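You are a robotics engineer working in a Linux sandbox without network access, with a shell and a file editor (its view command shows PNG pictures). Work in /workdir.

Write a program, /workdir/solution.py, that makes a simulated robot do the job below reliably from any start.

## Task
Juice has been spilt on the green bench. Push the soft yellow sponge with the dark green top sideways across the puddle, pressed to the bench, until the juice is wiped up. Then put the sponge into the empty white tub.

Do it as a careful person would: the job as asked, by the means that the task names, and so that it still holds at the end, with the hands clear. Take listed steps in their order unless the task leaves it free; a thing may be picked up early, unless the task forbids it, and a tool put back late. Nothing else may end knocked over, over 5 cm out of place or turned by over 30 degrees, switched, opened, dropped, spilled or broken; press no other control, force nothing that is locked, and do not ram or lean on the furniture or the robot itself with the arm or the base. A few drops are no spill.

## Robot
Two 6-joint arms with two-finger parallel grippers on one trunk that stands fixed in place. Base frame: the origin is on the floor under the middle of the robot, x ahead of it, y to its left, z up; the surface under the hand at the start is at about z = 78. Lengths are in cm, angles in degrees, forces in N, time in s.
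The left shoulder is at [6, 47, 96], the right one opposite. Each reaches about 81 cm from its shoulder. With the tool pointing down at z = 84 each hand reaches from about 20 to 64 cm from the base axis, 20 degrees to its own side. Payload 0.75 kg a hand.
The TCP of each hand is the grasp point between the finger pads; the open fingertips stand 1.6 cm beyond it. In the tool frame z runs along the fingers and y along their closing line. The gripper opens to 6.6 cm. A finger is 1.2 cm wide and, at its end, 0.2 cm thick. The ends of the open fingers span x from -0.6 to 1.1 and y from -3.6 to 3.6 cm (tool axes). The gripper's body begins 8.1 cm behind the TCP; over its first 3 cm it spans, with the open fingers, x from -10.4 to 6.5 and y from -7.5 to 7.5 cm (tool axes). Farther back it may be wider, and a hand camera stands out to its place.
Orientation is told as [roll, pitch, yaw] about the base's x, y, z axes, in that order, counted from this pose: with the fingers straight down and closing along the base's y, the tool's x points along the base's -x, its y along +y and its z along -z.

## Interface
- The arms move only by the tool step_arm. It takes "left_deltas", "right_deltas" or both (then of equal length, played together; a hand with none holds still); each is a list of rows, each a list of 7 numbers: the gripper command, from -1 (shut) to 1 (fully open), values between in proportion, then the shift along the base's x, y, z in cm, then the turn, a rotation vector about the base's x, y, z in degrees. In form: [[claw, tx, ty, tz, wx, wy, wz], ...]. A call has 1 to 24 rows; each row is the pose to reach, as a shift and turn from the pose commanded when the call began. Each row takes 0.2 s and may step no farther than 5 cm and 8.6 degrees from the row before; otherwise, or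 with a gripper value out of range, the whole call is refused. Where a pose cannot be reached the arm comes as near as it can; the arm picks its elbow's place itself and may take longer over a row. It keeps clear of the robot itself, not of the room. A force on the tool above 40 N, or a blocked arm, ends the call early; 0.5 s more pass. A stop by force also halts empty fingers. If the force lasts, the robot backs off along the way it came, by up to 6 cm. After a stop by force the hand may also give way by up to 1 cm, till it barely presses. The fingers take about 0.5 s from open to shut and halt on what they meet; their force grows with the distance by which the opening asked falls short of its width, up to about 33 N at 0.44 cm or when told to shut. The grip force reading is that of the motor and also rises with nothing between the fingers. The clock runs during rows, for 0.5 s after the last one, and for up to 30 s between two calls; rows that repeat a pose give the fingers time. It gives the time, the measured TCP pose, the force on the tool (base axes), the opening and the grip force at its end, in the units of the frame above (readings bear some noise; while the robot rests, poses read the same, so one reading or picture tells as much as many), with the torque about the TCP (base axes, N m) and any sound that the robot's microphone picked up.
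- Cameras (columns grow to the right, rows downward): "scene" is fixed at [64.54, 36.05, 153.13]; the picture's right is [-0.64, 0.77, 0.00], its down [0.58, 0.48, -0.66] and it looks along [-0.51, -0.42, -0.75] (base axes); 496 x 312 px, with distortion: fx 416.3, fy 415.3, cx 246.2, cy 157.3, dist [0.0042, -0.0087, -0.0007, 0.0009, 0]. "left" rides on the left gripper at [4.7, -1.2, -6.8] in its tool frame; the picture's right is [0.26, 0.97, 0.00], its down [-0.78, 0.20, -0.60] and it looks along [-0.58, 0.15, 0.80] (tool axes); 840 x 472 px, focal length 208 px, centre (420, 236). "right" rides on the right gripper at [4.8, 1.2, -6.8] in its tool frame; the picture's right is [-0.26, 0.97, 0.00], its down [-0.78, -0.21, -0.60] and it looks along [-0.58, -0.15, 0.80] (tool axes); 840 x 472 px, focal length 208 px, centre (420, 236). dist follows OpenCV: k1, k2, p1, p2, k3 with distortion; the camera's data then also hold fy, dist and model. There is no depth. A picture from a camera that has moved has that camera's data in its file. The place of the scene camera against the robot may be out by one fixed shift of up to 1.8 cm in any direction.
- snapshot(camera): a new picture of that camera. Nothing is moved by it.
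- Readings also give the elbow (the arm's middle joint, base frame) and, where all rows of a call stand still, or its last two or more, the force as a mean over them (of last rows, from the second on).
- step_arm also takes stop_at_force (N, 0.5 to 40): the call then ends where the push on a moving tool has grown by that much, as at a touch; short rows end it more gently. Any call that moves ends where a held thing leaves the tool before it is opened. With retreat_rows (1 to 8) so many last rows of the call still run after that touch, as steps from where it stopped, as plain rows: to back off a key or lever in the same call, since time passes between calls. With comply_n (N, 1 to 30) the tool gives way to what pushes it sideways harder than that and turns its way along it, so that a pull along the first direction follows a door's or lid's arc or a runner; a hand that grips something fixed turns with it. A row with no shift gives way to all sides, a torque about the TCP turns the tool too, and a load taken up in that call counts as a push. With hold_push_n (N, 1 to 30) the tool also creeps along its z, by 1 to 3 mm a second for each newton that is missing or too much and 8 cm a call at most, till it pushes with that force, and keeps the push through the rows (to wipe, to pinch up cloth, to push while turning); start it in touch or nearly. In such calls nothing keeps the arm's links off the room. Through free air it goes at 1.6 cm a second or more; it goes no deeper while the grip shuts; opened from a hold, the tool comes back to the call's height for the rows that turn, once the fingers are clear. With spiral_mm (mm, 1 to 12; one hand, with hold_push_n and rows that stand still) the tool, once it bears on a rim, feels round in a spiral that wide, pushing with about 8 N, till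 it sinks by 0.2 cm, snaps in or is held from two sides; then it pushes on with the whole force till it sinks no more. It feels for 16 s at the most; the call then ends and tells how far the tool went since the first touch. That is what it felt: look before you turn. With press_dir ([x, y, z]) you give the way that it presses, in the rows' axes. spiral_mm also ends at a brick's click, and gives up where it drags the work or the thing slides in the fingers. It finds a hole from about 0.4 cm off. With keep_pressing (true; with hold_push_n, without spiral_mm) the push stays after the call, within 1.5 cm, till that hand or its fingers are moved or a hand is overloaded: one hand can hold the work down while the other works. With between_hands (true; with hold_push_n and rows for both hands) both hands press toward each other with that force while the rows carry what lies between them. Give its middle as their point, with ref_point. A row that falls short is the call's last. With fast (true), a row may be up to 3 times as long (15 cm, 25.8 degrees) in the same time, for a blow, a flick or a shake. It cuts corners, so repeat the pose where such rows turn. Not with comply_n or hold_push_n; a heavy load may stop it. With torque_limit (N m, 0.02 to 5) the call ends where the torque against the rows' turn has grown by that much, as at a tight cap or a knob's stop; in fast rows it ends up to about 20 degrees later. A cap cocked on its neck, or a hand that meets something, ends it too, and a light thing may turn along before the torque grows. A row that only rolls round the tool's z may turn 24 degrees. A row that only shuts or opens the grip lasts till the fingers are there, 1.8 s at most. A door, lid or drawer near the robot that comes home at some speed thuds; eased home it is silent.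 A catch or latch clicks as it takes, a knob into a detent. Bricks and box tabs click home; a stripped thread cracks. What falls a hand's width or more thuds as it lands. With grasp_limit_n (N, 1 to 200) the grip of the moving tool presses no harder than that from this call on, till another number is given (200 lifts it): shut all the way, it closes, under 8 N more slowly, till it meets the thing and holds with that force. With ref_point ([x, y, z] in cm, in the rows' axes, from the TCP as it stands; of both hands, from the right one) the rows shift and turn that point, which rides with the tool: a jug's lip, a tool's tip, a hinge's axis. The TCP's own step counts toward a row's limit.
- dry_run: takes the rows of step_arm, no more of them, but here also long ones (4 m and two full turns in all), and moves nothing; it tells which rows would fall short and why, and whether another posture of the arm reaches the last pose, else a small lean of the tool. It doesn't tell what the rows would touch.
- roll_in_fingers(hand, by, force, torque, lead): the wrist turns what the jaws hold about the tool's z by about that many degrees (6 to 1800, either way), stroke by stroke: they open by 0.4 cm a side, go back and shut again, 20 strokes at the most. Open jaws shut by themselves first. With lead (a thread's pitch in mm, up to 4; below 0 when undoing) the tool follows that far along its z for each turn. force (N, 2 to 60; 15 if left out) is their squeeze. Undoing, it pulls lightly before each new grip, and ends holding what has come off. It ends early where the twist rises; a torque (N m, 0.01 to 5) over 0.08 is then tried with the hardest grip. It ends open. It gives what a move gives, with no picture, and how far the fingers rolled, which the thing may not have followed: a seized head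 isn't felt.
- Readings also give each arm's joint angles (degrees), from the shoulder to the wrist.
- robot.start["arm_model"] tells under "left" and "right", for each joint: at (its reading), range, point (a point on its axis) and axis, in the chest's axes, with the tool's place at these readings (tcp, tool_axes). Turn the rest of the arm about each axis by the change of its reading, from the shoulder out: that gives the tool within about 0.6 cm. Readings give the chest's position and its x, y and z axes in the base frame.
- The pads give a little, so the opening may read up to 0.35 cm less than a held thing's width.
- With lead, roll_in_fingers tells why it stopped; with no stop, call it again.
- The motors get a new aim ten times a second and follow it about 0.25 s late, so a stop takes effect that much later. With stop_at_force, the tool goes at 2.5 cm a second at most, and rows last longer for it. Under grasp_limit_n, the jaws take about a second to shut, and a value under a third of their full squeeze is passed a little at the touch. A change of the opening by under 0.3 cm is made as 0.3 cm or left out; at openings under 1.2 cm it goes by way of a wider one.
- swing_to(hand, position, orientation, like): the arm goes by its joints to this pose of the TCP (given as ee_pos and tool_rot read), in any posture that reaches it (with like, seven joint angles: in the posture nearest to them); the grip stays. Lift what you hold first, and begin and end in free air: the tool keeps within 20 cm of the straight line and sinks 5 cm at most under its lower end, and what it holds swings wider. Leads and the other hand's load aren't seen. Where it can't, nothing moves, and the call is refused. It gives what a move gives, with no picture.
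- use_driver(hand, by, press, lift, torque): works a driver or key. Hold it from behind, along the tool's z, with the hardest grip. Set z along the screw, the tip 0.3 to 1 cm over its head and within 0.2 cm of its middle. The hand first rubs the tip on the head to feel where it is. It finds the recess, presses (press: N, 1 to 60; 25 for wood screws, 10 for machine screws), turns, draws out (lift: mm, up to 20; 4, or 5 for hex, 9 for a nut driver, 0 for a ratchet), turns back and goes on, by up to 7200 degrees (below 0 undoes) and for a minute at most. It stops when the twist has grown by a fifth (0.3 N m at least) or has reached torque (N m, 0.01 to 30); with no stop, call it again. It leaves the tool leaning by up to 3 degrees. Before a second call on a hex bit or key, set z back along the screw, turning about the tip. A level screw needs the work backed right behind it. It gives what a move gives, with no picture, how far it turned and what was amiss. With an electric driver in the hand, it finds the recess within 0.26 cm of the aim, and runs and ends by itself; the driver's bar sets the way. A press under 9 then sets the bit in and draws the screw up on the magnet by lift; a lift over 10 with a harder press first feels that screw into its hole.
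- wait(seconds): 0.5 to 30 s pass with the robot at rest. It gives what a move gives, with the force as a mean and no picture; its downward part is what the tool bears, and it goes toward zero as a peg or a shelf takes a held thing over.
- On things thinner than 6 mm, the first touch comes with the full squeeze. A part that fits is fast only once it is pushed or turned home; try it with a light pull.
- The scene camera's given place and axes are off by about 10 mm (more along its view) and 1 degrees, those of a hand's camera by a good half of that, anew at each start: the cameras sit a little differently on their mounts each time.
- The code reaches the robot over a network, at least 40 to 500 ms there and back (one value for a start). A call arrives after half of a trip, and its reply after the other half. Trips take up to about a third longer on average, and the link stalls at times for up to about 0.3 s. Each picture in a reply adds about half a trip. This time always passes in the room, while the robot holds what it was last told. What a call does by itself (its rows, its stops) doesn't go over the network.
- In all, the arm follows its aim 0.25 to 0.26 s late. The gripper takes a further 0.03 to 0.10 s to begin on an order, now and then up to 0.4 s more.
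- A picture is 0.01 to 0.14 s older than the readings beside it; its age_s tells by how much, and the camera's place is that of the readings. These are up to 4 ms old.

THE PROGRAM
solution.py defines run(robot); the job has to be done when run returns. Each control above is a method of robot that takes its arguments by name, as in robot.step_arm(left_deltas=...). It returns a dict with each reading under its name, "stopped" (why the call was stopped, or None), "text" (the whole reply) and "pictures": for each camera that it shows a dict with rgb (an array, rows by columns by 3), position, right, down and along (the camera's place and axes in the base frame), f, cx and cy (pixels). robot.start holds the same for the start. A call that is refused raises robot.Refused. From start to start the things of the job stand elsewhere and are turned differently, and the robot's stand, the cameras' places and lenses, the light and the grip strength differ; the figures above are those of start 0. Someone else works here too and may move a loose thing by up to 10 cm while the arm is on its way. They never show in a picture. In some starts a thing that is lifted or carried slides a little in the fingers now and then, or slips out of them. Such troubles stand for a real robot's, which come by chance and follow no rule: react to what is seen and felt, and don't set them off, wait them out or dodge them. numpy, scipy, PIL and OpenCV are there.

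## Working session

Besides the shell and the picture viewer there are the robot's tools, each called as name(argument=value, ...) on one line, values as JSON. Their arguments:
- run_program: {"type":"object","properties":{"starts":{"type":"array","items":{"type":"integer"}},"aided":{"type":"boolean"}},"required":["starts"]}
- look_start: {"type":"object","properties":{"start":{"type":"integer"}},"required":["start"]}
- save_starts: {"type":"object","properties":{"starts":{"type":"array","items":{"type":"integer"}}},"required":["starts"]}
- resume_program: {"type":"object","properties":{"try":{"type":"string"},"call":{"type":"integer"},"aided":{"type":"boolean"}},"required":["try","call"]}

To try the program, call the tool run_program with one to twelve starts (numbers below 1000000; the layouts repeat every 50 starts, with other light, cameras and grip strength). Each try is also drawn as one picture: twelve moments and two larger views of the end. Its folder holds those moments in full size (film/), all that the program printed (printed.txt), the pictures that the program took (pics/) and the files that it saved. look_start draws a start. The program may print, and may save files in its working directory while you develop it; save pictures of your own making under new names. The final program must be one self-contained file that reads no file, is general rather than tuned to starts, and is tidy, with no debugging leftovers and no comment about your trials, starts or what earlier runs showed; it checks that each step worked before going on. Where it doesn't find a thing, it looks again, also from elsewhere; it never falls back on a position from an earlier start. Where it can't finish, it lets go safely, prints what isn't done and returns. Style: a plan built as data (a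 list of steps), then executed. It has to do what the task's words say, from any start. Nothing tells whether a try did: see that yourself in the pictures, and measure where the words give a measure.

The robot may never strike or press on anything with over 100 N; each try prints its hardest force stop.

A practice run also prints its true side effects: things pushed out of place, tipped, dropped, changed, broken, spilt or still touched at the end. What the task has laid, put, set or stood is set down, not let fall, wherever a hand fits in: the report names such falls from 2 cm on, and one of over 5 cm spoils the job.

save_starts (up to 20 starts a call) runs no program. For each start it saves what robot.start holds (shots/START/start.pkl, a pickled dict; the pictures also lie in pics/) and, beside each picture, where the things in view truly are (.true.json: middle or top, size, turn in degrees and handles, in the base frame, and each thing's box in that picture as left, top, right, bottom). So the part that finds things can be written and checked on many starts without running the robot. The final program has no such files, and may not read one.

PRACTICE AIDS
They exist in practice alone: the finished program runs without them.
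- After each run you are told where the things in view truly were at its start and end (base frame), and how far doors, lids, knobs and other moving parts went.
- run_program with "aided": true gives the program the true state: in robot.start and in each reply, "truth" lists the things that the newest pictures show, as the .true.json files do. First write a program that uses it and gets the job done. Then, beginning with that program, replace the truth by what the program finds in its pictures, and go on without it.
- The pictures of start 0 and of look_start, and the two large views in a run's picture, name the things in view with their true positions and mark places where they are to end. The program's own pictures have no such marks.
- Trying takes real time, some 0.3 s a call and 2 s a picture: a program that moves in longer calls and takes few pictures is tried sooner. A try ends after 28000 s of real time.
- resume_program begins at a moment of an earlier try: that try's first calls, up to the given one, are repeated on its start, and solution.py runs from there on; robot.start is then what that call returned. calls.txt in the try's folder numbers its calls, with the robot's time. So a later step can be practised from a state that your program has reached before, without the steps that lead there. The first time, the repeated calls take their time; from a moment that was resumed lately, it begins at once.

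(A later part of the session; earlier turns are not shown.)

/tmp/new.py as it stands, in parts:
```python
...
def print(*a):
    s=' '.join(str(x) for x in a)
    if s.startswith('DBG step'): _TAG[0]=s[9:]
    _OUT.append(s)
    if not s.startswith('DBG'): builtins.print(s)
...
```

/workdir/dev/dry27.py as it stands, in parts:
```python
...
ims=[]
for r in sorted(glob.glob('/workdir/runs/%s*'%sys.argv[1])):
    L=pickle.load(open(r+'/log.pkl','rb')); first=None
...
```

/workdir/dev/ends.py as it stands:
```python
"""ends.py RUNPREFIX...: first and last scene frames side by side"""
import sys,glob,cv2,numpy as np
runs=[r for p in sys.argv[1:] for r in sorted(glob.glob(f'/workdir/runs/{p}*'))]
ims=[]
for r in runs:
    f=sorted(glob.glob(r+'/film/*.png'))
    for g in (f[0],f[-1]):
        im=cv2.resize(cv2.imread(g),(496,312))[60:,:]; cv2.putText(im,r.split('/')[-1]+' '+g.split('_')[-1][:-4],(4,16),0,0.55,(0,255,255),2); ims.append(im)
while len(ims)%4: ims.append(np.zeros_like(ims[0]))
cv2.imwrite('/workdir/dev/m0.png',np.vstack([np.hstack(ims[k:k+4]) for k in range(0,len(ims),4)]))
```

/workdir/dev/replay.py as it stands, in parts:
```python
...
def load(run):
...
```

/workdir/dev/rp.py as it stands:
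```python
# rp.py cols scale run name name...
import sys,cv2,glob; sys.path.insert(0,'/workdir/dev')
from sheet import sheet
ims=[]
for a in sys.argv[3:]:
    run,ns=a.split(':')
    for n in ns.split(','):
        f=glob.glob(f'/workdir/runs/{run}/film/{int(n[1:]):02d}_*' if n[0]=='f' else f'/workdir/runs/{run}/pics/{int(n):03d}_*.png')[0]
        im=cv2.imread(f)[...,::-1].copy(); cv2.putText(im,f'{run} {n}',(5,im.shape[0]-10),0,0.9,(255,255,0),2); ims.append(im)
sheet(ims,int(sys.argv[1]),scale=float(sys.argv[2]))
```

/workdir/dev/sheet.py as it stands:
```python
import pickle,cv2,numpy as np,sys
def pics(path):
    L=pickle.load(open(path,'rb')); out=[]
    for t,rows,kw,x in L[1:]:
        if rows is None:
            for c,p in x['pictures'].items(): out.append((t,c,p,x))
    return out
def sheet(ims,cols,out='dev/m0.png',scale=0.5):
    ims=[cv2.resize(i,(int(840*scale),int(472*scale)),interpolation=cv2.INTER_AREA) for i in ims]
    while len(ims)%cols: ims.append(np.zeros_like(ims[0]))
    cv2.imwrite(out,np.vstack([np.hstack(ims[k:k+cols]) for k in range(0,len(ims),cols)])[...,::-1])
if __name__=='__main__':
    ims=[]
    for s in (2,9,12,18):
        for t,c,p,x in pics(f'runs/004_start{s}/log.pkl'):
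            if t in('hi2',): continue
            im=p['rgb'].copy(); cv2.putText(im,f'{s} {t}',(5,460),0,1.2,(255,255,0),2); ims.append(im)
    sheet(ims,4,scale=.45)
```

run_program(starts=[240,241,242,243,244,245,246,247,248,249])

```text
start 240: the program ran to its end; ended at 133 s after 97 calls; force stops 0; side effects: none; picture: runs/039_start240/film.png
truly, at the start (base frame, cm): sponge middle [36.0, -28.1, 79.6]; spare tub middle [34.8, 15.0, 80.7], turned -19.0 degrees; rubber stamp middle [54.0, -20.0, 81.9], turned -90.0 degrees; ink pad middle [54.6, -34.0, 78.9], turned 90.0 degrees; ink pad lid middle [62.0, -34.0, 79.5], turned to 180.0 degrees (shut 0.0, open 180.0); hinge lug middle [55.7, 22.9, 79.2], turned 125.0 degrees; hinge lug middle [54.8, 25.5, 79.2], turned 116.0 degrees; white paper scrap middle [59.5, 9.5, 78.1], its own corners [[63.5, 8.6, 78.0], [61.4, 13.1, 78.0], [55.5, 10.4, 78.0], [57.6, 5.9, 78.0]], 100% lying open; hinge lug middle [55.8, 26.1, 80.1], turned -62.0 degrees; hinge lug middle [59.0, 18.1, 79.8], turned 178.0 degrees; hinge lug middle [58.4, 21.5, 79.4], turned 1.0 degrees; hinge lug middle [58.1, 22.4, 80.3], turned -43.0 degrees; hinge lug middle [54.7, 27.3, 78.6], turned -112.0 degrees; hinge lug middle [59.7, 19.7, 79.8], turned 20.0 degrees; hinge lug middle [56.8, 25.2, 78.5], turned -178.0 degrees; hinge lug middle [58.9, 22.6, 78.6], turned 169.0 degrees
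truly, at the end (base frame, cm): sponge middle [35.7, 15.3, 80.0]; spare tub middle [34.8, 15.1, 80.7], turned -19.0 degrees; hinge lug middle [54.2, 30.0, 79.7], turned 165.0 degrees; hinge lug middle [54.7, 27.3, 78.6], turned -112.0 degrees; hinge lug middle [54.8, 25.5, 79.2], turned 116.0 degrees; hinge lug middle [56.0, 29.5, 80.0], turned 118.0 degrees; hinge lug middle [56.0, 34.8, 78.9], turned -92.0 degrees; hinge lug middle [55.6, 31.7, 79.9], turned -76.0 degrees; hinge lug middle [56.5, 28.0, 78.6], turned 100.0 degrees; ink pad middle [54.6, -34.0, 78.9], turned 90.0 degrees; rubber stamp middle [54.0, -20.0, 81.9], turned -90.0 degrees; hinge lug middle [56.4, 30.0, 79.2], turned -140.0 degrees; hinge lug middle [56.8, 25.2, 78.5], turned -178.0 degrees; hinge lug middle [55.7, 22.9, 79.2], turned 125.0 degrees; hinge lug middle [59.1, 30.8, 79.8], turned -39.0 degrees; turquoise parts tub middle [59.7, 25.8, 81.7], turned 82.0 degrees
truly, parts that move: ink pad lid turns from 0 (shut) to 180 (open) degrees: 180 at the start, 180 to 180 on the way, 180 at the end
The juice is wiped up and the sponge is in the tub.

start 241: the program ran to its end; ended at 146 s after 109 calls; force stops 0; side effects: none; picture: runs/039_start241/film.png
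truly, at the start (base frame, cm): sponge middle [29.8, -5.6, 79.6]; spare tub middle [29.2, 18.3, 80.7], turned 4.0 degrees; rubber stamp middle [54.0, -15.0, 81.9], turned -90.0 degrees; ink pad middle [54.6, -29.0, 78.9], turned 90.0 degrees; hinge lug middle [59.0, 22.7, 79.5], turned 93.0 degrees; hinge lug middle [58.1, 27.4, 80.3], turned -43.0 degrees; white paper scrap middle [59.5, 14.5, 78.1], its own corners [[63.5, 13.6, 78.0], [61.4, 18.1, 78.0], [55.5, 15.4, 78.0], [57.6, 10.9, 78.0]], 100% lying open; hinge lug middle [58.4, 26.5, 79.4], turned 1.0 degrees; hinge lug middle [59.0, 23.1, 79.8], turned 178.0 degrees; hinge lug middle [59.7, 24.7, 79.8], turned 20.0 degrees; turquoise parts tub middle [59.7, 30.8, 81.7], turned 82.0 degrees; hinge lug middle [58.9, 27.6, 78.6], turned 169.0 degrees; hinge lug middle [60.6, 22.3, 79.7], turned 99.0 degrees; ink pad lid middle [62.0, -29.0, 79.5], turned to 180.0 degrees (shut 0.0, open 180.0); hinge lug middle [58.8, 29.7, 79.6], turned -165.0 degrees; hinge lug middle [58.4, 30.8, 79.2], turned -86.0 degrees
truly, at the end (base frame, cm): sponge middle [29.6, 18.6, 80.0]; spare tub middle [29.2, 18.3, 80.7], turned 4.0 degrees; hinge lug middle [56.0, 39.8, 78.9], turned -92.0 degrees; ink pad middle [54.6, -29.0, 78.9], turned 90.0 degrees; turquoise parts tub middle [59.7, 30.8, 81.7], turned 82.0 degrees; hinge lug middle [58.9, 27.6, 78.6], turned 169.0 degrees; hinge lug middle [58.8, 29.7, 79.6], turned -165.0 degrees; rubber stamp middle [54.0, -15.0, 81.9], turned -90.0 degrees; hinge lug middle [59.4, 30.1, 79.2], turned -164.0 degrees; hinge lug middle [60.0, 34.4, 79.4], turned -65.0 degrees; hinge lug middle [60.7, 37.4, 79.7], turned 171.0 degrees; hinge lug middle [62.2, 32.6, 79.3], turned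 -129.0 degrees; hinge lug middle [60.6, 39.2, 79.8], turned -125.0 degrees; hinge lug middle [62.1, 31.6, 78.6], turned -129.0 degrees; hinge lug middle [62.5, 34.9, 79.8], turned -13.0 degrees; hinge lug middle [63.1, 30.1, 79.3], turned -24.0 degrees
truly, parts that move: ink pad lid turns from 0 (shut) to 180 (open) degrees: 180 at the start, 180 to 180 on the way, 180 at the end
The juice is wiped up and the sponge is in the tub.

start 242: the program ran to its end; ended at 136 s after 105 calls; force stops 0; side effects: none; picture: runs/039_start242/film.png
truly, at the start (base frame, cm): sponge middle [42.2, -23.7, 79.6]; spare tub middle [31.4, 20.6, 80.7], turned -100.0 degrees; hinge lug middle [54.2, 21.0, 79.4], turned -39.0 degrees; hinge lug middle [54.8, 25.5, 79.2], turned 116.0 degrees; hinge lug middle [55.7, 22.9, 79.2], turned 125.0 degrees; hinge lug middle [57.9, 18.1, 79.2], turned -18.0 degrees; hinge lug middle [59.0, 17.7, 79.5], turned 93.0 degrees; rubber stamp middle [54.0, -20.0, 81.9], turned -90.0 degrees; hinge lug middle [54.7, 27.3, 78.6], turned -112.0 degrees; hinge lug middle [58.1, 22.4, 80.3], turned -43.0 degrees; hinge lug middle [58.4, 21.5, 79.4], turned 1.0 degrees; hinge lug middle [59.0, 18.1, 79.8], turned 178.0 degrees; hinge lug middle [56.8, 25.2, 78.5], turned -178.0 degrees; hinge lug middle [59.7, 19.7, 79.8], turned 20.0 degrees; hinge lug middle [56.0, 29.5, 80.0], turned 118.0 degrees; hinge lug middle [54.2, 30.0, 79.7], turned 165.0 degrees
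truly, at the end (base frame, cm): sponge middle [30.9, 19.8, 80.0]; spare tub middle [31.3, 20.7, 80.7], turned -100.0 degrees; hinge lug middle [54.2, 30.0, 79.7], turned 165.0 degrees; hinge lug middle [54.7, 27.3, 78.6], turned -112.0 degrees; hinge lug middle [54.8, 25.5, 79.2], turned 116.0 degrees; hinge lug middle [56.0, 29.5, 80.0], turned 118.0 degrees; hinge lug middle [56.0, 34.8, 78.9], turned -92.0 degrees; hinge lug middle [55.6, 31.7, 79.9], turned -76.0 degrees; hinge lug middle [54.2, 21.0, 79.4], turned -39.0 degrees; ink pad middle [54.6, -34.0, 78.9], turned 90.0 degrees; rubber stamp middle [54.0, -20.0, 81.9], turned -90.0 degrees; hinge lug middle [56.5, 28.0, 78.6], turned 100.0 degrees; hinge lug middle [56.4, 30.0, 79.2], turned -140.0 degrees; hinge lug middle [55.7, 22.9, 79.2], turned 125.0 degrees; hinge lug middle [56.8, 25.2, 78.5], turned -178.0 degrees; hinge lug middle [59.1, 30.8, 79.8], turned -39.0 degrees
truly, parts that move: ink pad lid turns from 0 (shut) to 180 (open) degrees: 180 at the start, 180 to 180 on the way, 180 at the end
The juice is wiped up and the sponge is in the tub.

start 243: the program ran to its end; ended at 126 s after 99 calls; force stops 0; side effects: none; picture: runs/039_start243/film.png
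truly, at the start (base frame, cm): sponge middle [30.1, -12.2, 79.6]; spare tub middle [38.9, 21.6, 80.7], turned -116.0 degrees; rubber stamp middle [54.0, -20.0, 81.9], turned -90.0 degrees; hinge lug middle [59.0, 17.7, 79.5], turned 93.0 degrees; hinge lug middle [58.1, 22.4, 80.3], turned -43.0 degrees; hinge lug middle [59.0, 18.1, 79.8], turned 178.0 degrees; hinge lug middle [59.7, 19.7, 79.8], turned 20.0 degrees; hinge lug middle [58.9, 22.6, 78.6], turned 169.0 degrees; hinge lug middle [60.6, 17.3, 79.7], turned 99.0 degrees; turquoise parts tub middle [59.7, 25.8, 81.7], turned 82.0 degrees; white paper scrap middle [59.5, 9.5, 78.1], its own corners [[63.5, 8.6, 78.0], [61.4, 13.1, 78.0], [55.5, 10.4, 78.0], [57.6, 5.9, 78.0]], 100% lying open; hinge lug middle [58.8, 24.7, 79.6], turned -165.0 degrees; hinge lug middle [58.4, 25.8, 79.2], turned -86.0 degrees; hinge lug middle [59.4, 25.1, 79.2], turned -164.0 degrees; hinge lug middle [62.2, 18.5, 78.5], turned 28.0 degrees; hinge lug middle [63.1, 16.8, 78.6], turned 111.0 degrees
truly, at the end (base frame, cm): sponge middle [38.3, 21.0, 80.0]; spare tub middle [38.9, 21.6, 80.7], turned -116.0 degrees; rubber stamp middle [54.0, -20.0, 81.9], turned -90.0 degrees; ink pad middle [54.6, -34.0, 78.9], turned 90.0 degrees; hinge lug middle [56.5, 28.0, 78.6], turned 100.0 degrees; turquoise parts tub middle [59.7, 25.8, 81.7], turned 82.0 degrees; hinge lug middle [59.1, 30.8, 79.8], turned -39.0 degrees; hinge lug middle [58.6, 33.5, 78.5], turned -130.0 degrees; hinge lug middle [58.1, 22.4, 80.3], turned -43.0 degrees; hinge lug middle [55.8, 20.7, 79.2], turned 178.0 degrees; hinge lug middle [60.0, 29.4, 79.4], turned -65.0 degrees; hinge lug middle [58.4, 21.5, 79.4], turned 1.0 degrees; hinge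 lug middle [60.1, 31.3, 79.2], turned -72.0 degrees; hinge lug middle [58.9, 22.6, 78.6], turned 169.0 degrees; hinge lug middle [60.7, 32.4, 79.7], turned 171.0 degrees; hinge lug middle [60.6, 34.2, 79.8], turned -125.0 degrees
truly, parts that move: ink pad lid turns from 0 (shut) to 180 (open) degrees: 180 at the start, 180 to 180 on the way, 180 at the end
The juice is wiped up and the sponge is in the tub.

start 244: the program ran to its end; ended at 147 s after 117 calls; force stops 0; side effects: none; picture: runs/039_start244/film.png
truly, at the start (base frame, cm): sponge middle [40.0, -20.9, 79.6]; spare tub middle [31.3, 22.7, 80.7], turned 9.0 degrees; hinge lug middle [54.8, 30.5, 79.2], turned 116.0 degrees; hinge lug middle [55.8, 25.7, 79.2], turned 178.0 degrees; hinge lug middle [57.9, 23.1, 79.2], turned -18.0 degrees; hinge lug middle [59.0, 22.7, 79.5], turned 93.0 degrees; hinge lug middle [58.1, 27.4, 80.3], turned -43.0 degrees; hinge lug middle [58.4, 26.5, 79.4], turned 1.0 degrees; hinge lug middle [59.0, 23.1, 79.8], turned 178.0 degrees; hinge lug middle [59.7, 24.7, 79.8], turned 20.0 degrees; hinge lug middle [56.8, 30.2, 78.5], turned -178.0 degrees; hinge lug middle [60.6, 22.3, 79.7], turned 99.0 degrees; hinge lug middle [54.2, 35.0, 79.7], turned 165.0 degrees; hinge lug middle [58.9, 27.6, 78.6], turned 169.0 degrees; turquoise parts tub middle [59.7, 30.8, 81.7], turned 82.0 degrees; white paper scrap middle [59.5, 14.5, 78.1], its own corners [[63.5, 13.6, 78.0], [61.4, 18.1, 78.0], [55.5, 15.4, 78.0], [57.6, 10.9, 78.0]], 100% lying open
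truly, at the end (base frame, cm): sponge middle [29.6, 23.3, 80.0]; spare tub middle [28.1, 22.0, 80.7], turned 7.0 degrees; hinge lug middle [54.8, 30.5, 79.2], turned 116.0 degrees; hinge lug middle [54.2, 35.0, 79.7], turned 165.0 degrees; ink pad middle [54.6, -29.0, 78.9], turned 90.0 degrees; hinge lug middle [56.0, 39.8, 78.9], turned -92.0 degrees; turquoise parts tub middle [59.7, 30.8, 81.7], turned 82.0 degrees; rubber stamp middle [54.0, -15.0, 81.9], turned -90.0 degrees; hinge lug middle [59.1, 35.8, 79.8], turned -39.0 degrees; hinge lug middle [59.4, 30.1, 79.2], turned -164.0 degrees; hinge lug middle [60.0, 34.4, 79.4], turned -65.0 degrees; hinge lug middle [60.7, 37.4, 79.7], turned 171.0 degrees; hinge lug middle [62.1, 31.6, 78.6], turned -129.0 degrees; hinge lug middle [60.6, 39.2, 79.8], turned -125.0 degrees; ink pad lid middle [62.0, -29.0, 79.5], turned to 180.0 degrees (shut 0.0, open 180.0); hinge lug middle [63.4, 35.5, 78.6], turned -75.0 degrees
truly, parts that move: ink pad lid turns from 0 (shut) to 180 (open) degrees: 180 at the start, 180 to 180 on the way, 180 at the end
The juice is wiped up and the sponge is in the tub.

start 245: the program ran to its end; ended at 128 s after 100 calls; force stops 0; side effects: none; picture: runs/039_start245/film.png
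truly, at the start (base frame, cm): sponge middle [31.3, -28.1, 79.6]; spare tub middle [36.3, 10.4, 80.7], turned -31.0 degrees; hinge lug middle [54.2, 14.4, 79.8], turned 56.0 degrees; rubber stamp middle [54.0, -25.0, 81.9], turned -90.0 degrees; hinge lug middle [58.1, 17.5, 80.3], turned -43.0 degrees; white paper scrap middle [59.5, 4.5, 78.1], its own corners [[63.5, 3.6, 78.0], [61.4, 8.2, 78.0], [55.5, 5.4, 78.0], [57.6, 0.9, 78.0]], 100% lying open; hinge lug middle [59.0, 13.2, 79.8], turned 178.0 degrees; hinge lug middle [59.7, 14.8, 79.8], turned 20.0 degrees; ink pad middle [54.6, -39.0, 78.9], turned 90.0 degrees; hinge lug middle [54.2, 25.0, 79.7], turned 165.0 degrees; hinge lug middle [58.9, 17.6, 78.6], turned 169.0 degrees; turquoise parts tub middle [59.7, 20.8, 81.7], turned 82.0 degrees; hinge lug middle [58.8, 19.7, 79.6], turned -165.0 degrees; hinge lug middle [62.2, 13.5, 78.5], turned 28.0 degrees; hinge lug middle [59.4, 20.1, 79.2], turned -164.0 degrees; hinge lug middle [63.3, 13.1, 79.4], turned 173.0 degrees
truly, at the end (base frame, cm): sponge middle [37.2, 10.7, 80.0]; spare tub middle [36.4, 10.8, 80.7], turned -30.0 degrees; rubber stamp middle [54.0, -25.0, 81.9], turned -90.0 degrees; hinge lug middle [54.2, 25.0, 79.7], turned 165.0 degrees; hinge lug middle [56.0, 29.8, 78.9], turned -92.0 degrees; hinge lug middle [56.0, 24.5, 80.0], turned 118.0 degrees; hinge lug middle [55.8, 21.1, 80.1], turned -62.0 degrees; ink pad middle [54.6, -39.0, 78.9], turned 90.0 degrees; hinge lug middle [56.5, 23.0, 78.6], turned 100.0 degrees; hinge lug middle [58.5, 28.6, 78.5], turned -130.0 degrees; hinge lug middle [59.0, 25.8, 79.8], turned -39.0 degrees; hinge lug middle [56.8, 20.2, 78.5], turned -178.0 degrees; hinge lug middle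 [54.2, 14.4, 79.8], turned 56.0 degrees; turquoise parts tub middle [59.7, 20.8, 81.7], turned 82.0 degrees; hinge lug middle [60.0, 24.4, 79.4], turned -65.0 degrees; hinge lug middle [58.4, 20.8, 79.2], turned -86.0 degrees
truly, parts that move: ink pad lid turns from 0 (shut) to 180 (open) degrees: 180 at the start, 180 to 180 on the way, 180 at the end
The juice is wiped up and the sponge is in the tub.

start 246: the program ran to its end; ended at 125 s after 96 calls; force stops 0; side effects: none; picture: runs/039_start246/film.png
truly, at the start (base frame, cm): sponge middle [36.8, -22.3, 79.6]; spare tub middle [30.6, 12.0, 80.7], turned -76.0 degrees; hinge lug middle [54.2, 26.0, 79.4], turned -39.0 degrees; rubber stamp middle [54.0, -15.0, 81.9], turned -90.0 degrees; hinge lug middle [55.7, 27.9, 79.2], turned 125.0 degrees; hinge lug middle [54.8, 30.5, 79.2], turned 116.0 degrees; ink pad middle [54.6, -29.0, 78.9], turned 90.0 degrees; hinge lug middle [55.8, 31.1, 80.1], turned -62.0 degrees; white paper scrap middle [59.5, 14.5, 78.1], its own corners [[63.5, 13.6, 78.0], [61.4, 18.1, 78.0], [55.5, 15.4, 78.0], [57.6, 10.9, 78.0]], 100% lying open; hinge lug middle [58.4, 26.5, 79.4], turned 1.0 degrees; hinge lug middle [58.1, 27.4, 80.3], turned -43.0 degrees; hinge lug middle [59.0, 23.1, 79.8], turned 178.0 degrees; hinge lug middle [59.7, 24.7, 79.8], turned 20.0 degrees; hinge lug middle [56.8, 30.2, 78.5], turned -178.0 degrees; hinge lug middle [58.9, 27.6, 78.6], turned 169.0 degrees; hinge lug middle [56.0, 34.5, 80.0], turned 118.0 degrees
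truly, at the end (base frame, cm): sponge middle [30.5, 10.8, 80.0]; spare tub middle [30.6, 12.0, 80.7], turned -76.0 degrees; hinge lug middle [54.8, 30.5, 79.2], turned 116.0 degrees; hinge lug middle [54.2, 26.0, 79.4], turned -39.0 degrees; hinge lug middle [54.2, 35.0, 79.7], turned 165.0 degrees; hinge lug middle [56.0, 34.5, 80.0], turned 118.0 degrees; hinge lug middle [55.7, 27.9, 79.2], turned 125.0 degrees; hinge lug middle [55.6, 36.7, 79.9], turned -76.0 degrees; ink pad middle [54.6, -29.0, 78.9], turned 90.0 degrees; hinge lug middle [56.5, 33.0, 78.6], turned 100.0 degrees; hinge lug middle [56.0, 39.8, 78.9], turned -92.0 degrees; hinge lug middle [56.8, 30.2, 78.5], turned -178.0 degrees; hinge lug middle [58.1, 27.4, 80.3], turned -43.0 degrees; hinge lug middle [56.4, 35.0, 79.2], turned -140.0 degrees; turquoise parts tub middle [59.7, 30.8, 81.7], turned 82.0 degrees; hinge lug middle [58.4, 26.5, 79.4], turned 1.0 degrees
truly, parts that move: ink pad lid turns from 0 (shut) to 180 (open) degrees: 180 at the start, 180 to 180 on the way, 180 at the end
The juice is wiped up and the sponge is in the tub.

start 247: the program ran to its end; ended at 158 s after 100 calls; force stops 0; side effects: none; picture: runs/039_start247/film.png
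truly, at the start (base frame, cm): sponge middle [30.6, -15.6, 79.6]; spare tub middle [36.3, 5.7, 80.7], turned 11.0 degrees; hinge lug middle [54.2, 14.3, 79.8], turned 56.0 degrees; hinge lug middle [54.4, 13.1, 78.6], turned 59.0 degrees; hinge lug middle [54.2, 16.0, 79.4], turned -39.0 degrees; hinge lug middle [54.8, 20.5, 79.2], turned 116.0 degrees; hinge lug middle [55.8, 15.7, 79.2], turned 178.0 degrees; hinge lug middle [55.7, 17.9, 79.2], turned 125.0 degrees; hinge lug middle [55.8, 21.1, 80.1], turned -62.0 degrees; rubber stamp middle [54.0, -25.0, 81.9], turned -90.0 degrees; hinge lug middle [54.7, 22.3, 78.6], turned -112.0 degrees; hinge lug middle [58.1, 17.4, 80.3], turned -43.0 degrees; hinge lug middle [58.4, 16.5, 79.4], turned 1.0 degrees; hinge lug middle [59.0, 13.1, 79.8], turned 178.0 degrees; hinge lug middle [56.8, 20.2, 78.5], turned -178.0 degrees; hinge lug middle [54.2, 25.0, 79.7], turned 165.0 degrees
truly, at the end (base frame, cm): sponge middle [36.9, 6.4, 80.0]; spare tub middle [36.2, 6.1, 80.7], turned 9.0 degrees; rubber stamp middle [54.0, -25.0, 81.9], turned -90.0 degrees; hinge lug middle [56.0, 29.8, 78.9], turned -92.0 degrees; hinge lug middle [54.2, 25.0, 79.7], turned 165.0 degrees; hinge lug middle [55.6, 26.7, 79.9], turned -76.0 degrees; hinge lug middle [54.7, 22.3, 78.6], turned -112.0 degrees; hinge lug middle [56.0, 24.5, 80.0], turned 118.0 degrees; hinge lug middle [55.8, 21.1, 80.1], turned -62.0 degrees; hinge lug middle [54.8, 20.5, 79.2], turned 116.0 degrees; ink pad middle [54.6, -39.0, 78.9], turned 90.0 degrees; hinge lug middle [56.4, 25.0, 79.2], turned -140.0 degrees; hinge lug middle [56.5, 23.0, 78.6], turned 100.0 degrees; hinge lug middle [58.6, 28.5, 78.5], turned -130.0 degrees; hinge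 lug middle [59.1, 25.8, 79.8], turned -39.0 degrees; hinge lug middle [54.2, 16.0, 79.4], turned -39.0 degrees
truly, parts that move: ink pad lid turns from 0 (shut) to 180 (open) degrees: 180 at the start, 180 to 180 on the way, 180 at the end
The juice is wiped up and the sponge is in the tub.

start 248: the program ran to its end; ended at 129 s after 102 calls; force stops 0; side effects: none; picture: runs/039_start248/film.png
truly, at the start (base frame, cm): sponge middle [35.0, -6.3, 79.6]; spare tub middle [38.7, 19.0, 80.7], turned 56.0 degrees; rubber stamp middle [54.0, -15.0, 81.9], turned -90.0 degrees; ink pad middle [54.6, -29.0, 78.9], turned 90.0 degrees; ink pad lid middle [62.0, -29.0, 79.5], turned to 180.0 degrees (shut 0.0, open 180.0); hinge lug middle [57.9, 23.1, 79.2], turned -18.0 degrees; hinge lug middle [59.0, 22.7, 79.5], turned 93.0 degrees; hinge lug middle [58.1, 27.4, 80.3], turned -43.0 degrees; hinge lug middle [58.4, 26.5, 79.4], turned 1.0 degrees; hinge lug middle [59.0, 23.1, 79.8], turned 178.0 degrees; hinge lug middle [56.0, 34.5, 80.0], turned 118.0 degrees; hinge lug middle [59.7, 24.7, 79.8], turned 20.0 degrees; turquoise parts tub middle [59.7, 30.8, 81.7], turned 82.0 degrees; hinge lug middle [58.9, 27.6, 78.6], turned 169.0 degrees; hinge lug middle [60.6, 22.3, 79.7], turned 99.0 degrees; white paper scrap middle [59.5, 14.5, 78.1], its own corners [[63.5, 13.6, 78.0], [61.4, 18.1, 78.0], [55.5, 15.4, 78.0], [57.6, 10.9, 78.0]], 100% lying open
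truly, at the end (base frame, cm): sponge middle [38.1, 18.3, 80.0]; spare tub middle [38.7, 19.0, 80.7], turned 56.0 degrees; hinge lug middle [56.0, 34.5, 80.0], turned 118.0 degrees; hinge lug middle [56.5, 33.0, 78.6], turned 100.0 degrees; ink pad middle [54.6, -29.0, 78.9], turned 90.0 degrees; hinge lug middle [56.8, 30.2, 78.5], turned -178.0 degrees; hinge lug middle [55.8, 25.7, 79.2], turned 178.0 degrees; hinge lug middle [58.1, 27.4, 80.3], turned -43.0 degrees; turquoise parts tub middle [59.7, 30.8, 81.7], turned 82.0 degrees; hinge lug middle [58.4, 26.5, 79.4], turned 1.0 degrees; hinge lug middle [58.4, 30.8, 79.2], turned -86.0 degrees; hinge lug middle [59.1, 35.8, 79.8], turned -39.0 degrees; hinge lug middle [58.8, 29.7, 79.6], turned -165.0 degrees; hinge lug middle [58.9, 27.6, 78.6], turned 169.0 degrees; hinge lug middle [59.4, 30.1, 79.2], turned -164.0 degrees; hinge lug middle [58.6, 38.5, 78.5], turned -130.0 degrees
truly, parts that move: ink pad lid turns from 0 (shut) to 180 (open) degrees: 180 at the start, 180 to 180 on the way, 180 at the end
The juice is wiped up and the sponge is in the tub.

start 249: the program ran to its end; ended at 147 s after 101 calls; force stops 0; side effects: none; picture: runs/039_start249/film.png
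truly, at the start (base frame, cm): sponge middle [35.9, -24.5, 79.6]; spare tub middle [36.3, 23.3, 80.7], turned -20.0 degrees; hinge lug middle [57.9, 23.1, 79.2], turned -18.0 degrees; hinge lug middle [59.0, 22.7, 79.5], turned 93.0 degrees; hinge lug middle [58.1, 27.5, 80.3], turned -43.0 degrees; hinge lug middle [58.4, 26.6, 79.4], turned 1.0 degrees; hinge lug middle [59.0, 23.2, 79.8], turned 178.0 degrees; hinge lug middle [56.8, 30.2, 78.5], turned -178.0 degrees; hinge lug middle [59.6, 24.8, 79.8], turned 20.0 degrees; hinge lug middle [60.5, 22.3, 79.7], turned 99.0 degrees; hinge lug middle [58.9, 27.6, 78.6], turned 169.0 degrees; turquoise parts tub middle [59.7, 30.8, 81.7], turned 82.0 degrees; white paper scrap middle [59.5, 14.5, 78.1], its own corners [[63.5, 13.6, 78.0], [61.4, 18.2, 78.0], [55.5, 15.4, 78.0], [57.6, 10.9, 78.0]], 100% lying open; hinge lug middle [58.8, 29.7, 79.6], turned -165.0 degrees; hinge lug middle [58.4, 30.8, 79.2], turned -86.0 degrees; hinge lug middle [59.4, 30.1, 79.2], turned -164.0 degrees
truly, at the end (base frame, cm): sponge middle [37.7, 13.4, 80.0]; spare tub middle [36.8, 13.5, 80.7], turned -23.0 degrees; hinge lug middle [56.0, 34.5, 80.0], turned 118.0 degrees; ink pad middle [54.6, -29.0, 78.9], turned 90.0 degrees; hinge lug middle [56.5, 33.0, 78.6], turned 100.0 degrees; hinge lug middle [56.8, 30.2, 78.5], turned -178.0 degrees; hinge lug middle [55.7, 25.7, 79.2], turned 178.0 degrees; hinge lug middle [58.1, 27.5, 80.3], turned -43.0 degrees; turquoise parts tub middle [59.7, 30.8, 81.7], turned 82.0 degrees; hinge lug middle [58.4, 26.6, 79.4], turned 1.0 degrees; hinge lug middle [57.9, 23.1, 79.2], turned -18.0 degrees; hinge lug middle [58.4, 30.8, 79.2], turned -86.0 degrees; hinge lug middle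 [59.0, 35.8, 79.8], turned -39.0 degrees; hinge lug middle [58.9, 27.6, 78.6], turned 169.0 degrees; hinge lug middle [58.8, 29.7, 79.6], turned -165.0 degrees; hinge lug middle [59.4, 30.1, 79.2], turned -164.0 degrees
truly, parts that move: ink pad lid turns from 0 (shut) to 180 (open) degrees: 180 at the start, 180 to 180 on the way, 180 at the end
The juice is wiped up and the sponge is in the tub.
```

```bash
cd /workdir && cat dev/drypics.py; python3 dev/ends.py 039; cp dev/m0.png dev/m1.png; python3 dev/drypics.py 039
```

```text
"""collects the pictures of the puddle and of the dryness check from all runs -> dev/dry.pkl"""
import glob,pickle,json,re,os,cv2,numpy as np
out=[]
for r in sorted(glob.glob('/workdir/runs/0*')):
    name=r.split('/')[-1]
    if name<'013' or name[:3] in('023','024'): continue
    if os.path.exists(r+'/log.pkl'):
        L=pickle.load(open(r+'/log.pkl','rb')); first=None; lean=None
        tr=open(r+'/trace.txt').read()
        for tag,k,n,x in L[1:]:
            if k is None and 'right' in x['pictures']:
                p=x['pictures']['right']; p=dict(p,rgb=cv2.imdecode(p['rgb'],1))
                if tag.startswith('find the juice'): first=p
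                if tag.startswith('check that the bench'):
                    seg=tr[:tr.index('#%d snap'%n)]
                    lean=float(re.findall(r'DBG stroke .* (\S+)\n',seg)[-1]); held=float(re.findall(r'DBG held_at \[(.*?)\]',seg)[-1].split()[4])
                    out.append((name,n,first,p,lean-held))
    else:
        P=[]
        for f in sorted(glob.glob(r+'/pics/*_right.png'))[1:]:
            j=json.load(open(f[:-3]+'json')); j['rgb']=cv2.imread(f)[...,::-1].copy(); P.append((int(os.path.basename(f)[:3]),j))
        high=[(n,j) for n,j in P if j['position'][2]>99]
        pairs=[(np.linalg.norm(np.subtract(a['position'],b['position']))+30*np.linalg.norm(np.subtract(a['along'],b['along'])),a,m,b) for n,a in high[3:6] for m,b in high if m>n+35]
        _,a,m,b=min(pairs,key=lambda t:t[0]); out.append((name,m,a,b,np.nan))
pickle.dump(out,open('/workdir/dev/dry.pkl','wb')); print(len(out))
ims=[]
for name,n,a,b,d in out:
    c=cv2.resize(b['rgb'][50:170,340:520],(225,150)).copy(); cv2.putText(c,'%s %.0f'%(name.replace('_start',':'),d),(3,14),0,0.5,(255,255,0),1); ims.append(c)
while len(ims)%9: ims.append(np.zeros_like(ims[0]))
cv2.imwrite('/workdir/dev/m0.png',np.vstack([np.hstack(ims[k:k+9]) for k in range(0,len(ims),9)])[...,::-1])Traceback (most recent call last):
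  File "/workdir/dev/drypics.py", line 24, in <module>
    _,a,m,b=min(pairs,key=lambda t:t[0]); out.append((name,m,a,b,np.nan))
            ~~~^^^^^^^^^^^^^^^^^^^^^^^^^
ValueError: min() iterable argument is empty
```

View /workdir/dev/m1.png

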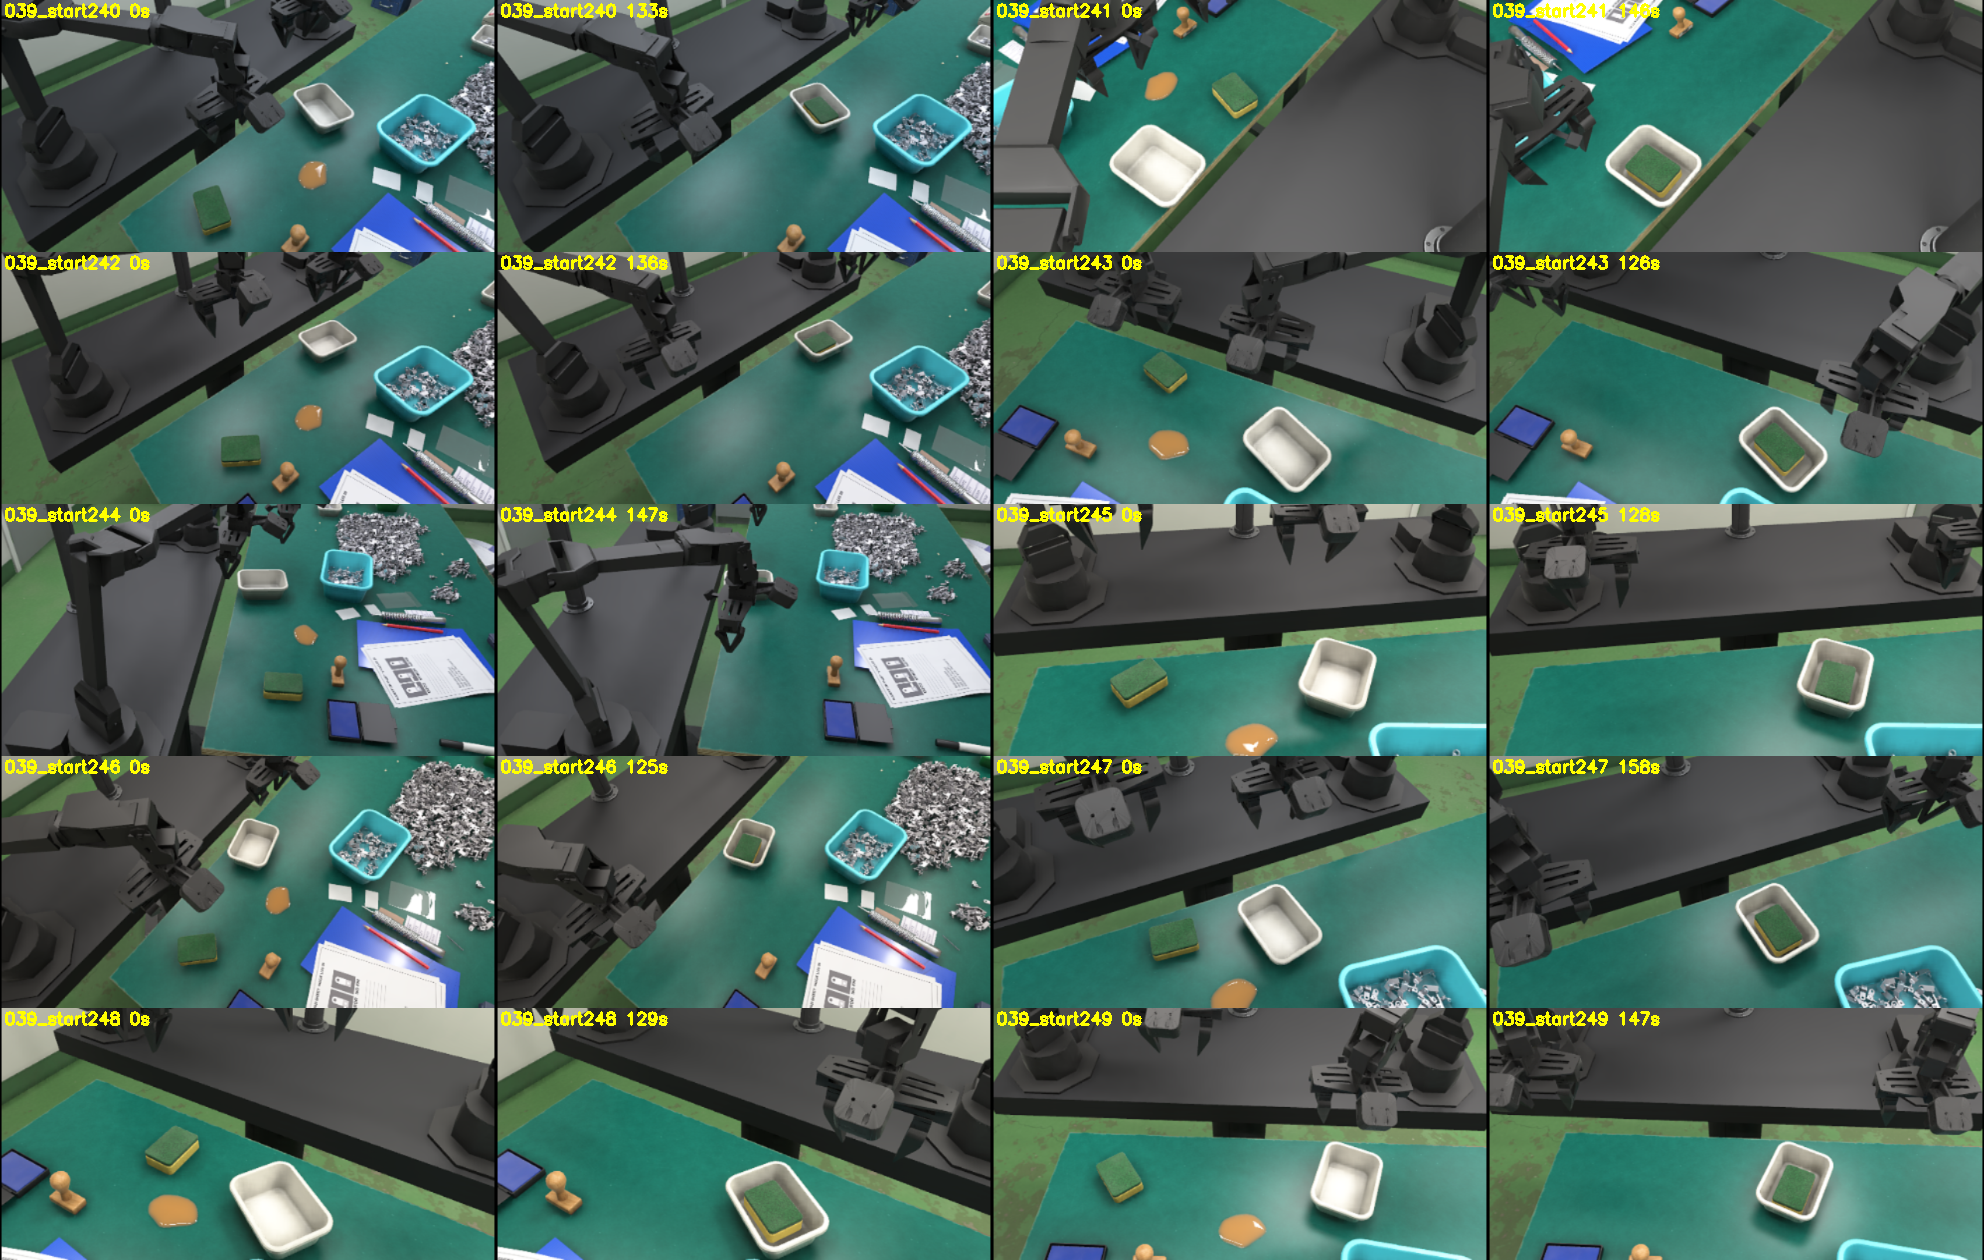

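```bash
cd /workdir && cat > dev/dryc.py <<'E'
"""dryc.py RUNPREFIX: before/after close-ups of the puddle's place in clean runs -> dev/m0.png"""
import glob,json,os,cv2,numpy as np,sys
ims=[]
for r in sorted(glob.glob('/workdir/runs/%s*'%sys.argv[1])):
    P=[]
    for f in sorted(glob.glob(r+'/pics/*_right.png'))[1:]:
        j=json.load(open(f[:-3]+'json')); j['f_']=f; P.append((int(os.path.basename(f)[:3]),j))
    high=[(n,j) for n,j in P if j['position'][2]>99]
    pairs=[(np.linalg.norm(np.subtract(a['position'],b['position']))+30*np.linalg.norm(np.subtract(a['along'],b['along']))-0.02*m,a,m,b) for n,a in high[3:6] for m,b in high if m>n+35]
    if not pairs: print('none',r); continue
    _,a,m,b=min(pairs,key=lambda t:t[0])
    for j in (a,b):
        c=cv2.resize(cv2.imread(j['f_'])[20:220,280:580],(330,220)).copy(); cv2.putText(c,r.split('start')[-1]+' #'+os.path.basename(j['f_'])[:3],(3,16),0,0.6,(0,255,255),1); ims.append(c)
while len(ims)%6: ims.append(np.zeros_like(ims[0]))
cv2.imwrite('/workdir/dev/m0.png',np.vstack([np.hstack(ims[k:k+6]) for k in range(0,len(ims),6)]))
E
python3 dev/dryc.py 039; ls runs/039_start244/pics/*.png | xargs -n1 basename | tr '\n' ' '
```

```text
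000_left.png 000_right.png 000_scene.png 001_right.png 003_right.png 005_left.png 008_left.png 011_right.png 014_right.png 015_right.png 017_right.png 019_right.png 022_right.png 024_right.png 032_right.png 040_left.png 042_right.png 046_left.png 050_left.png 054_left.png 060_left.png 066_right.png 072_right.png 076_right.png 077_left.png 081_left.png 082_left.png 084_left.png 087_left.png 095_left.png 107_left.png 109_left.png 118_left.png 124_left.png 129_left.png 137_left.png 138_left.png 
```

View /workdir/dev/m0.png

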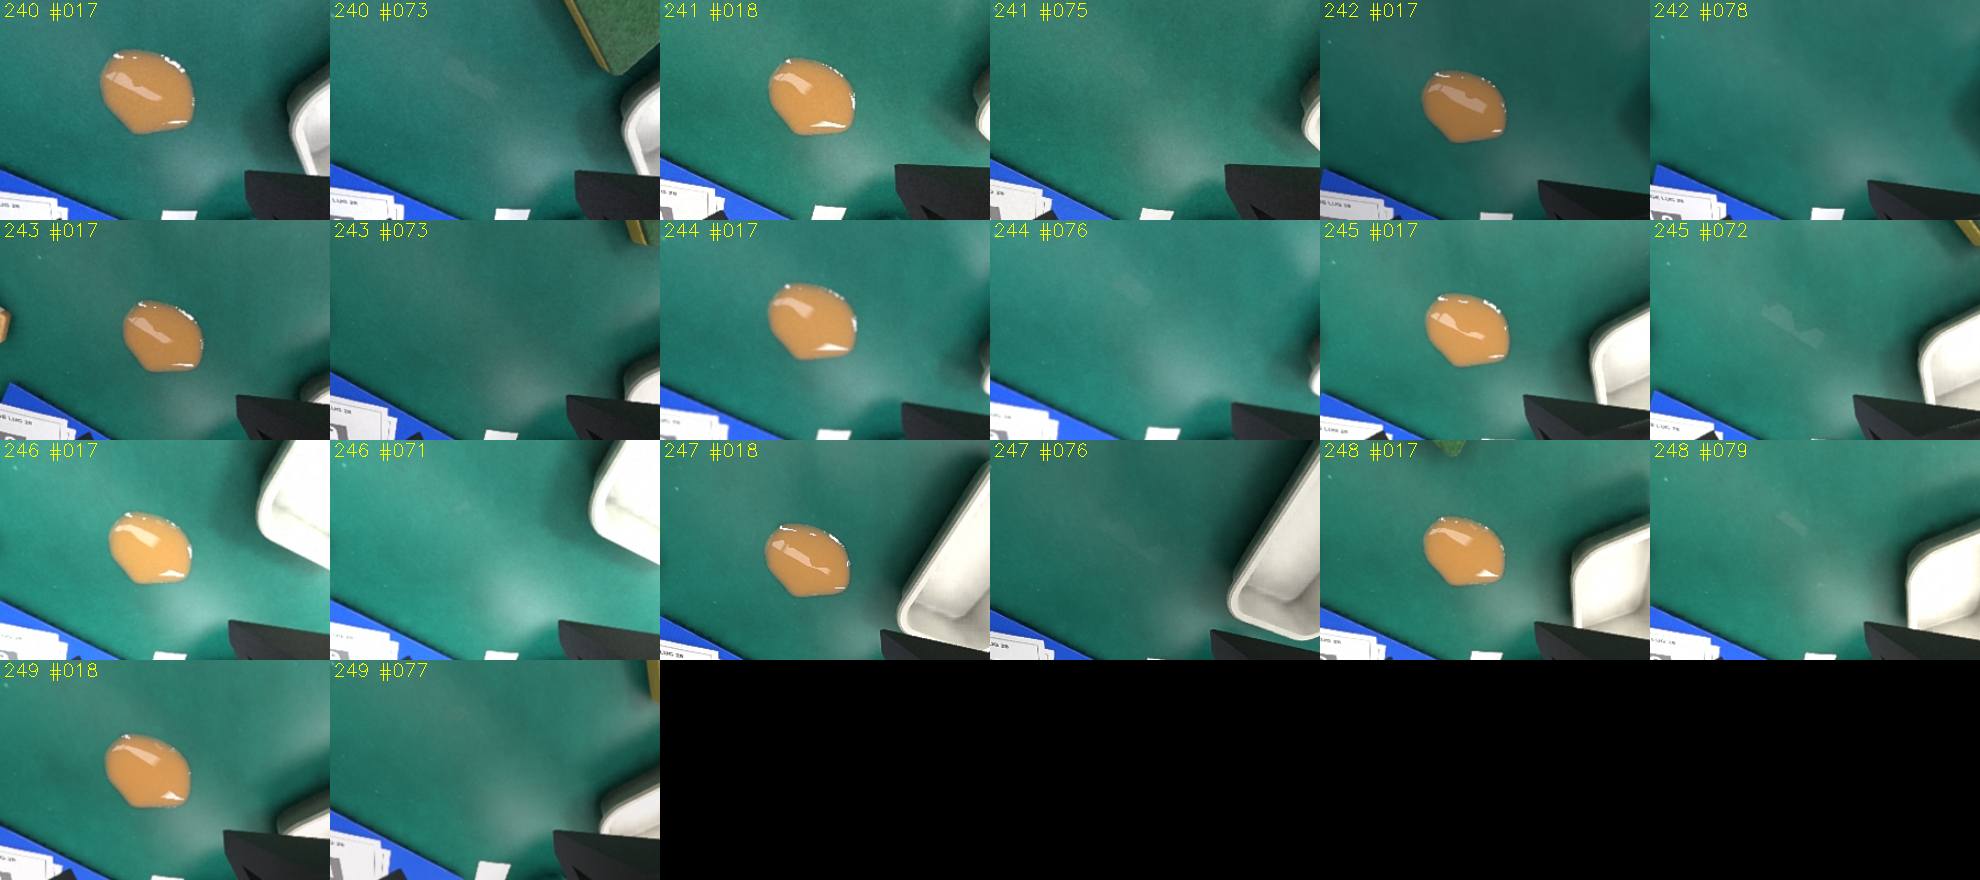

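```bash
cd /workdir && python3 dev/rp.py 3 0.75 039_start244:81,107,109,118,124,129,137,f9,f10 2>&1 | tail -3; tail -32 runs/039_start244/calls.txt | tr '\n' ';'; for n in 081 107 109 118 124 129 137; do python3 -c "
import json;j=json.load(open('runs/039_start244/pics/${n}_left.json'));print('$n',[round(x,1) for x in j['position']])"; done
```

```text
86 109.5 s step_arm;87 113.2 s step_arm;88 114.0 s step_arm;89 114.1 s snapshot;90 115.2 s step_arm;91 115.3 s snapshot;92 116.6 s step_arm;93 118.8 s step_arm;94 121.8 s step_arm;95 122.8 s step_arm;96 123.8 s step_arm;97 125.0 s step_arm;98 126.4 s step_arm;99 126.5 s snapshot;100 127.3 s step_arm;101 128.2 s step_arm;102 128.9 s step_arm;103 129.9 s step_arm;104 130.0 s snapshot;105 131.1 s step_arm;106 132.3 s step_arm;107 133.7 s step_arm;108 135.3 s step_arm;109 135.3 s snapshot;110 136.8 s step_arm;111 138.6 s step_arm;112 140.8 s step_arm;113 141.8 s step_arm;114 144.4 s step_arm;115 144.5 s snapshot;116 144.8 s snapshot;117 146.9 s step_arm;081 [27.9, 23.7, 103.6]
107 [25.0, 19.9, 95.0]
109 [23.4, 20.0, 94.8]
118 [19.3, 19.7, 88.8]
124 [17.6, 19.5, 89.0]
129 [24.6, 20.6, 88.8]
137 [25.9, 24.0, 104.6]
```

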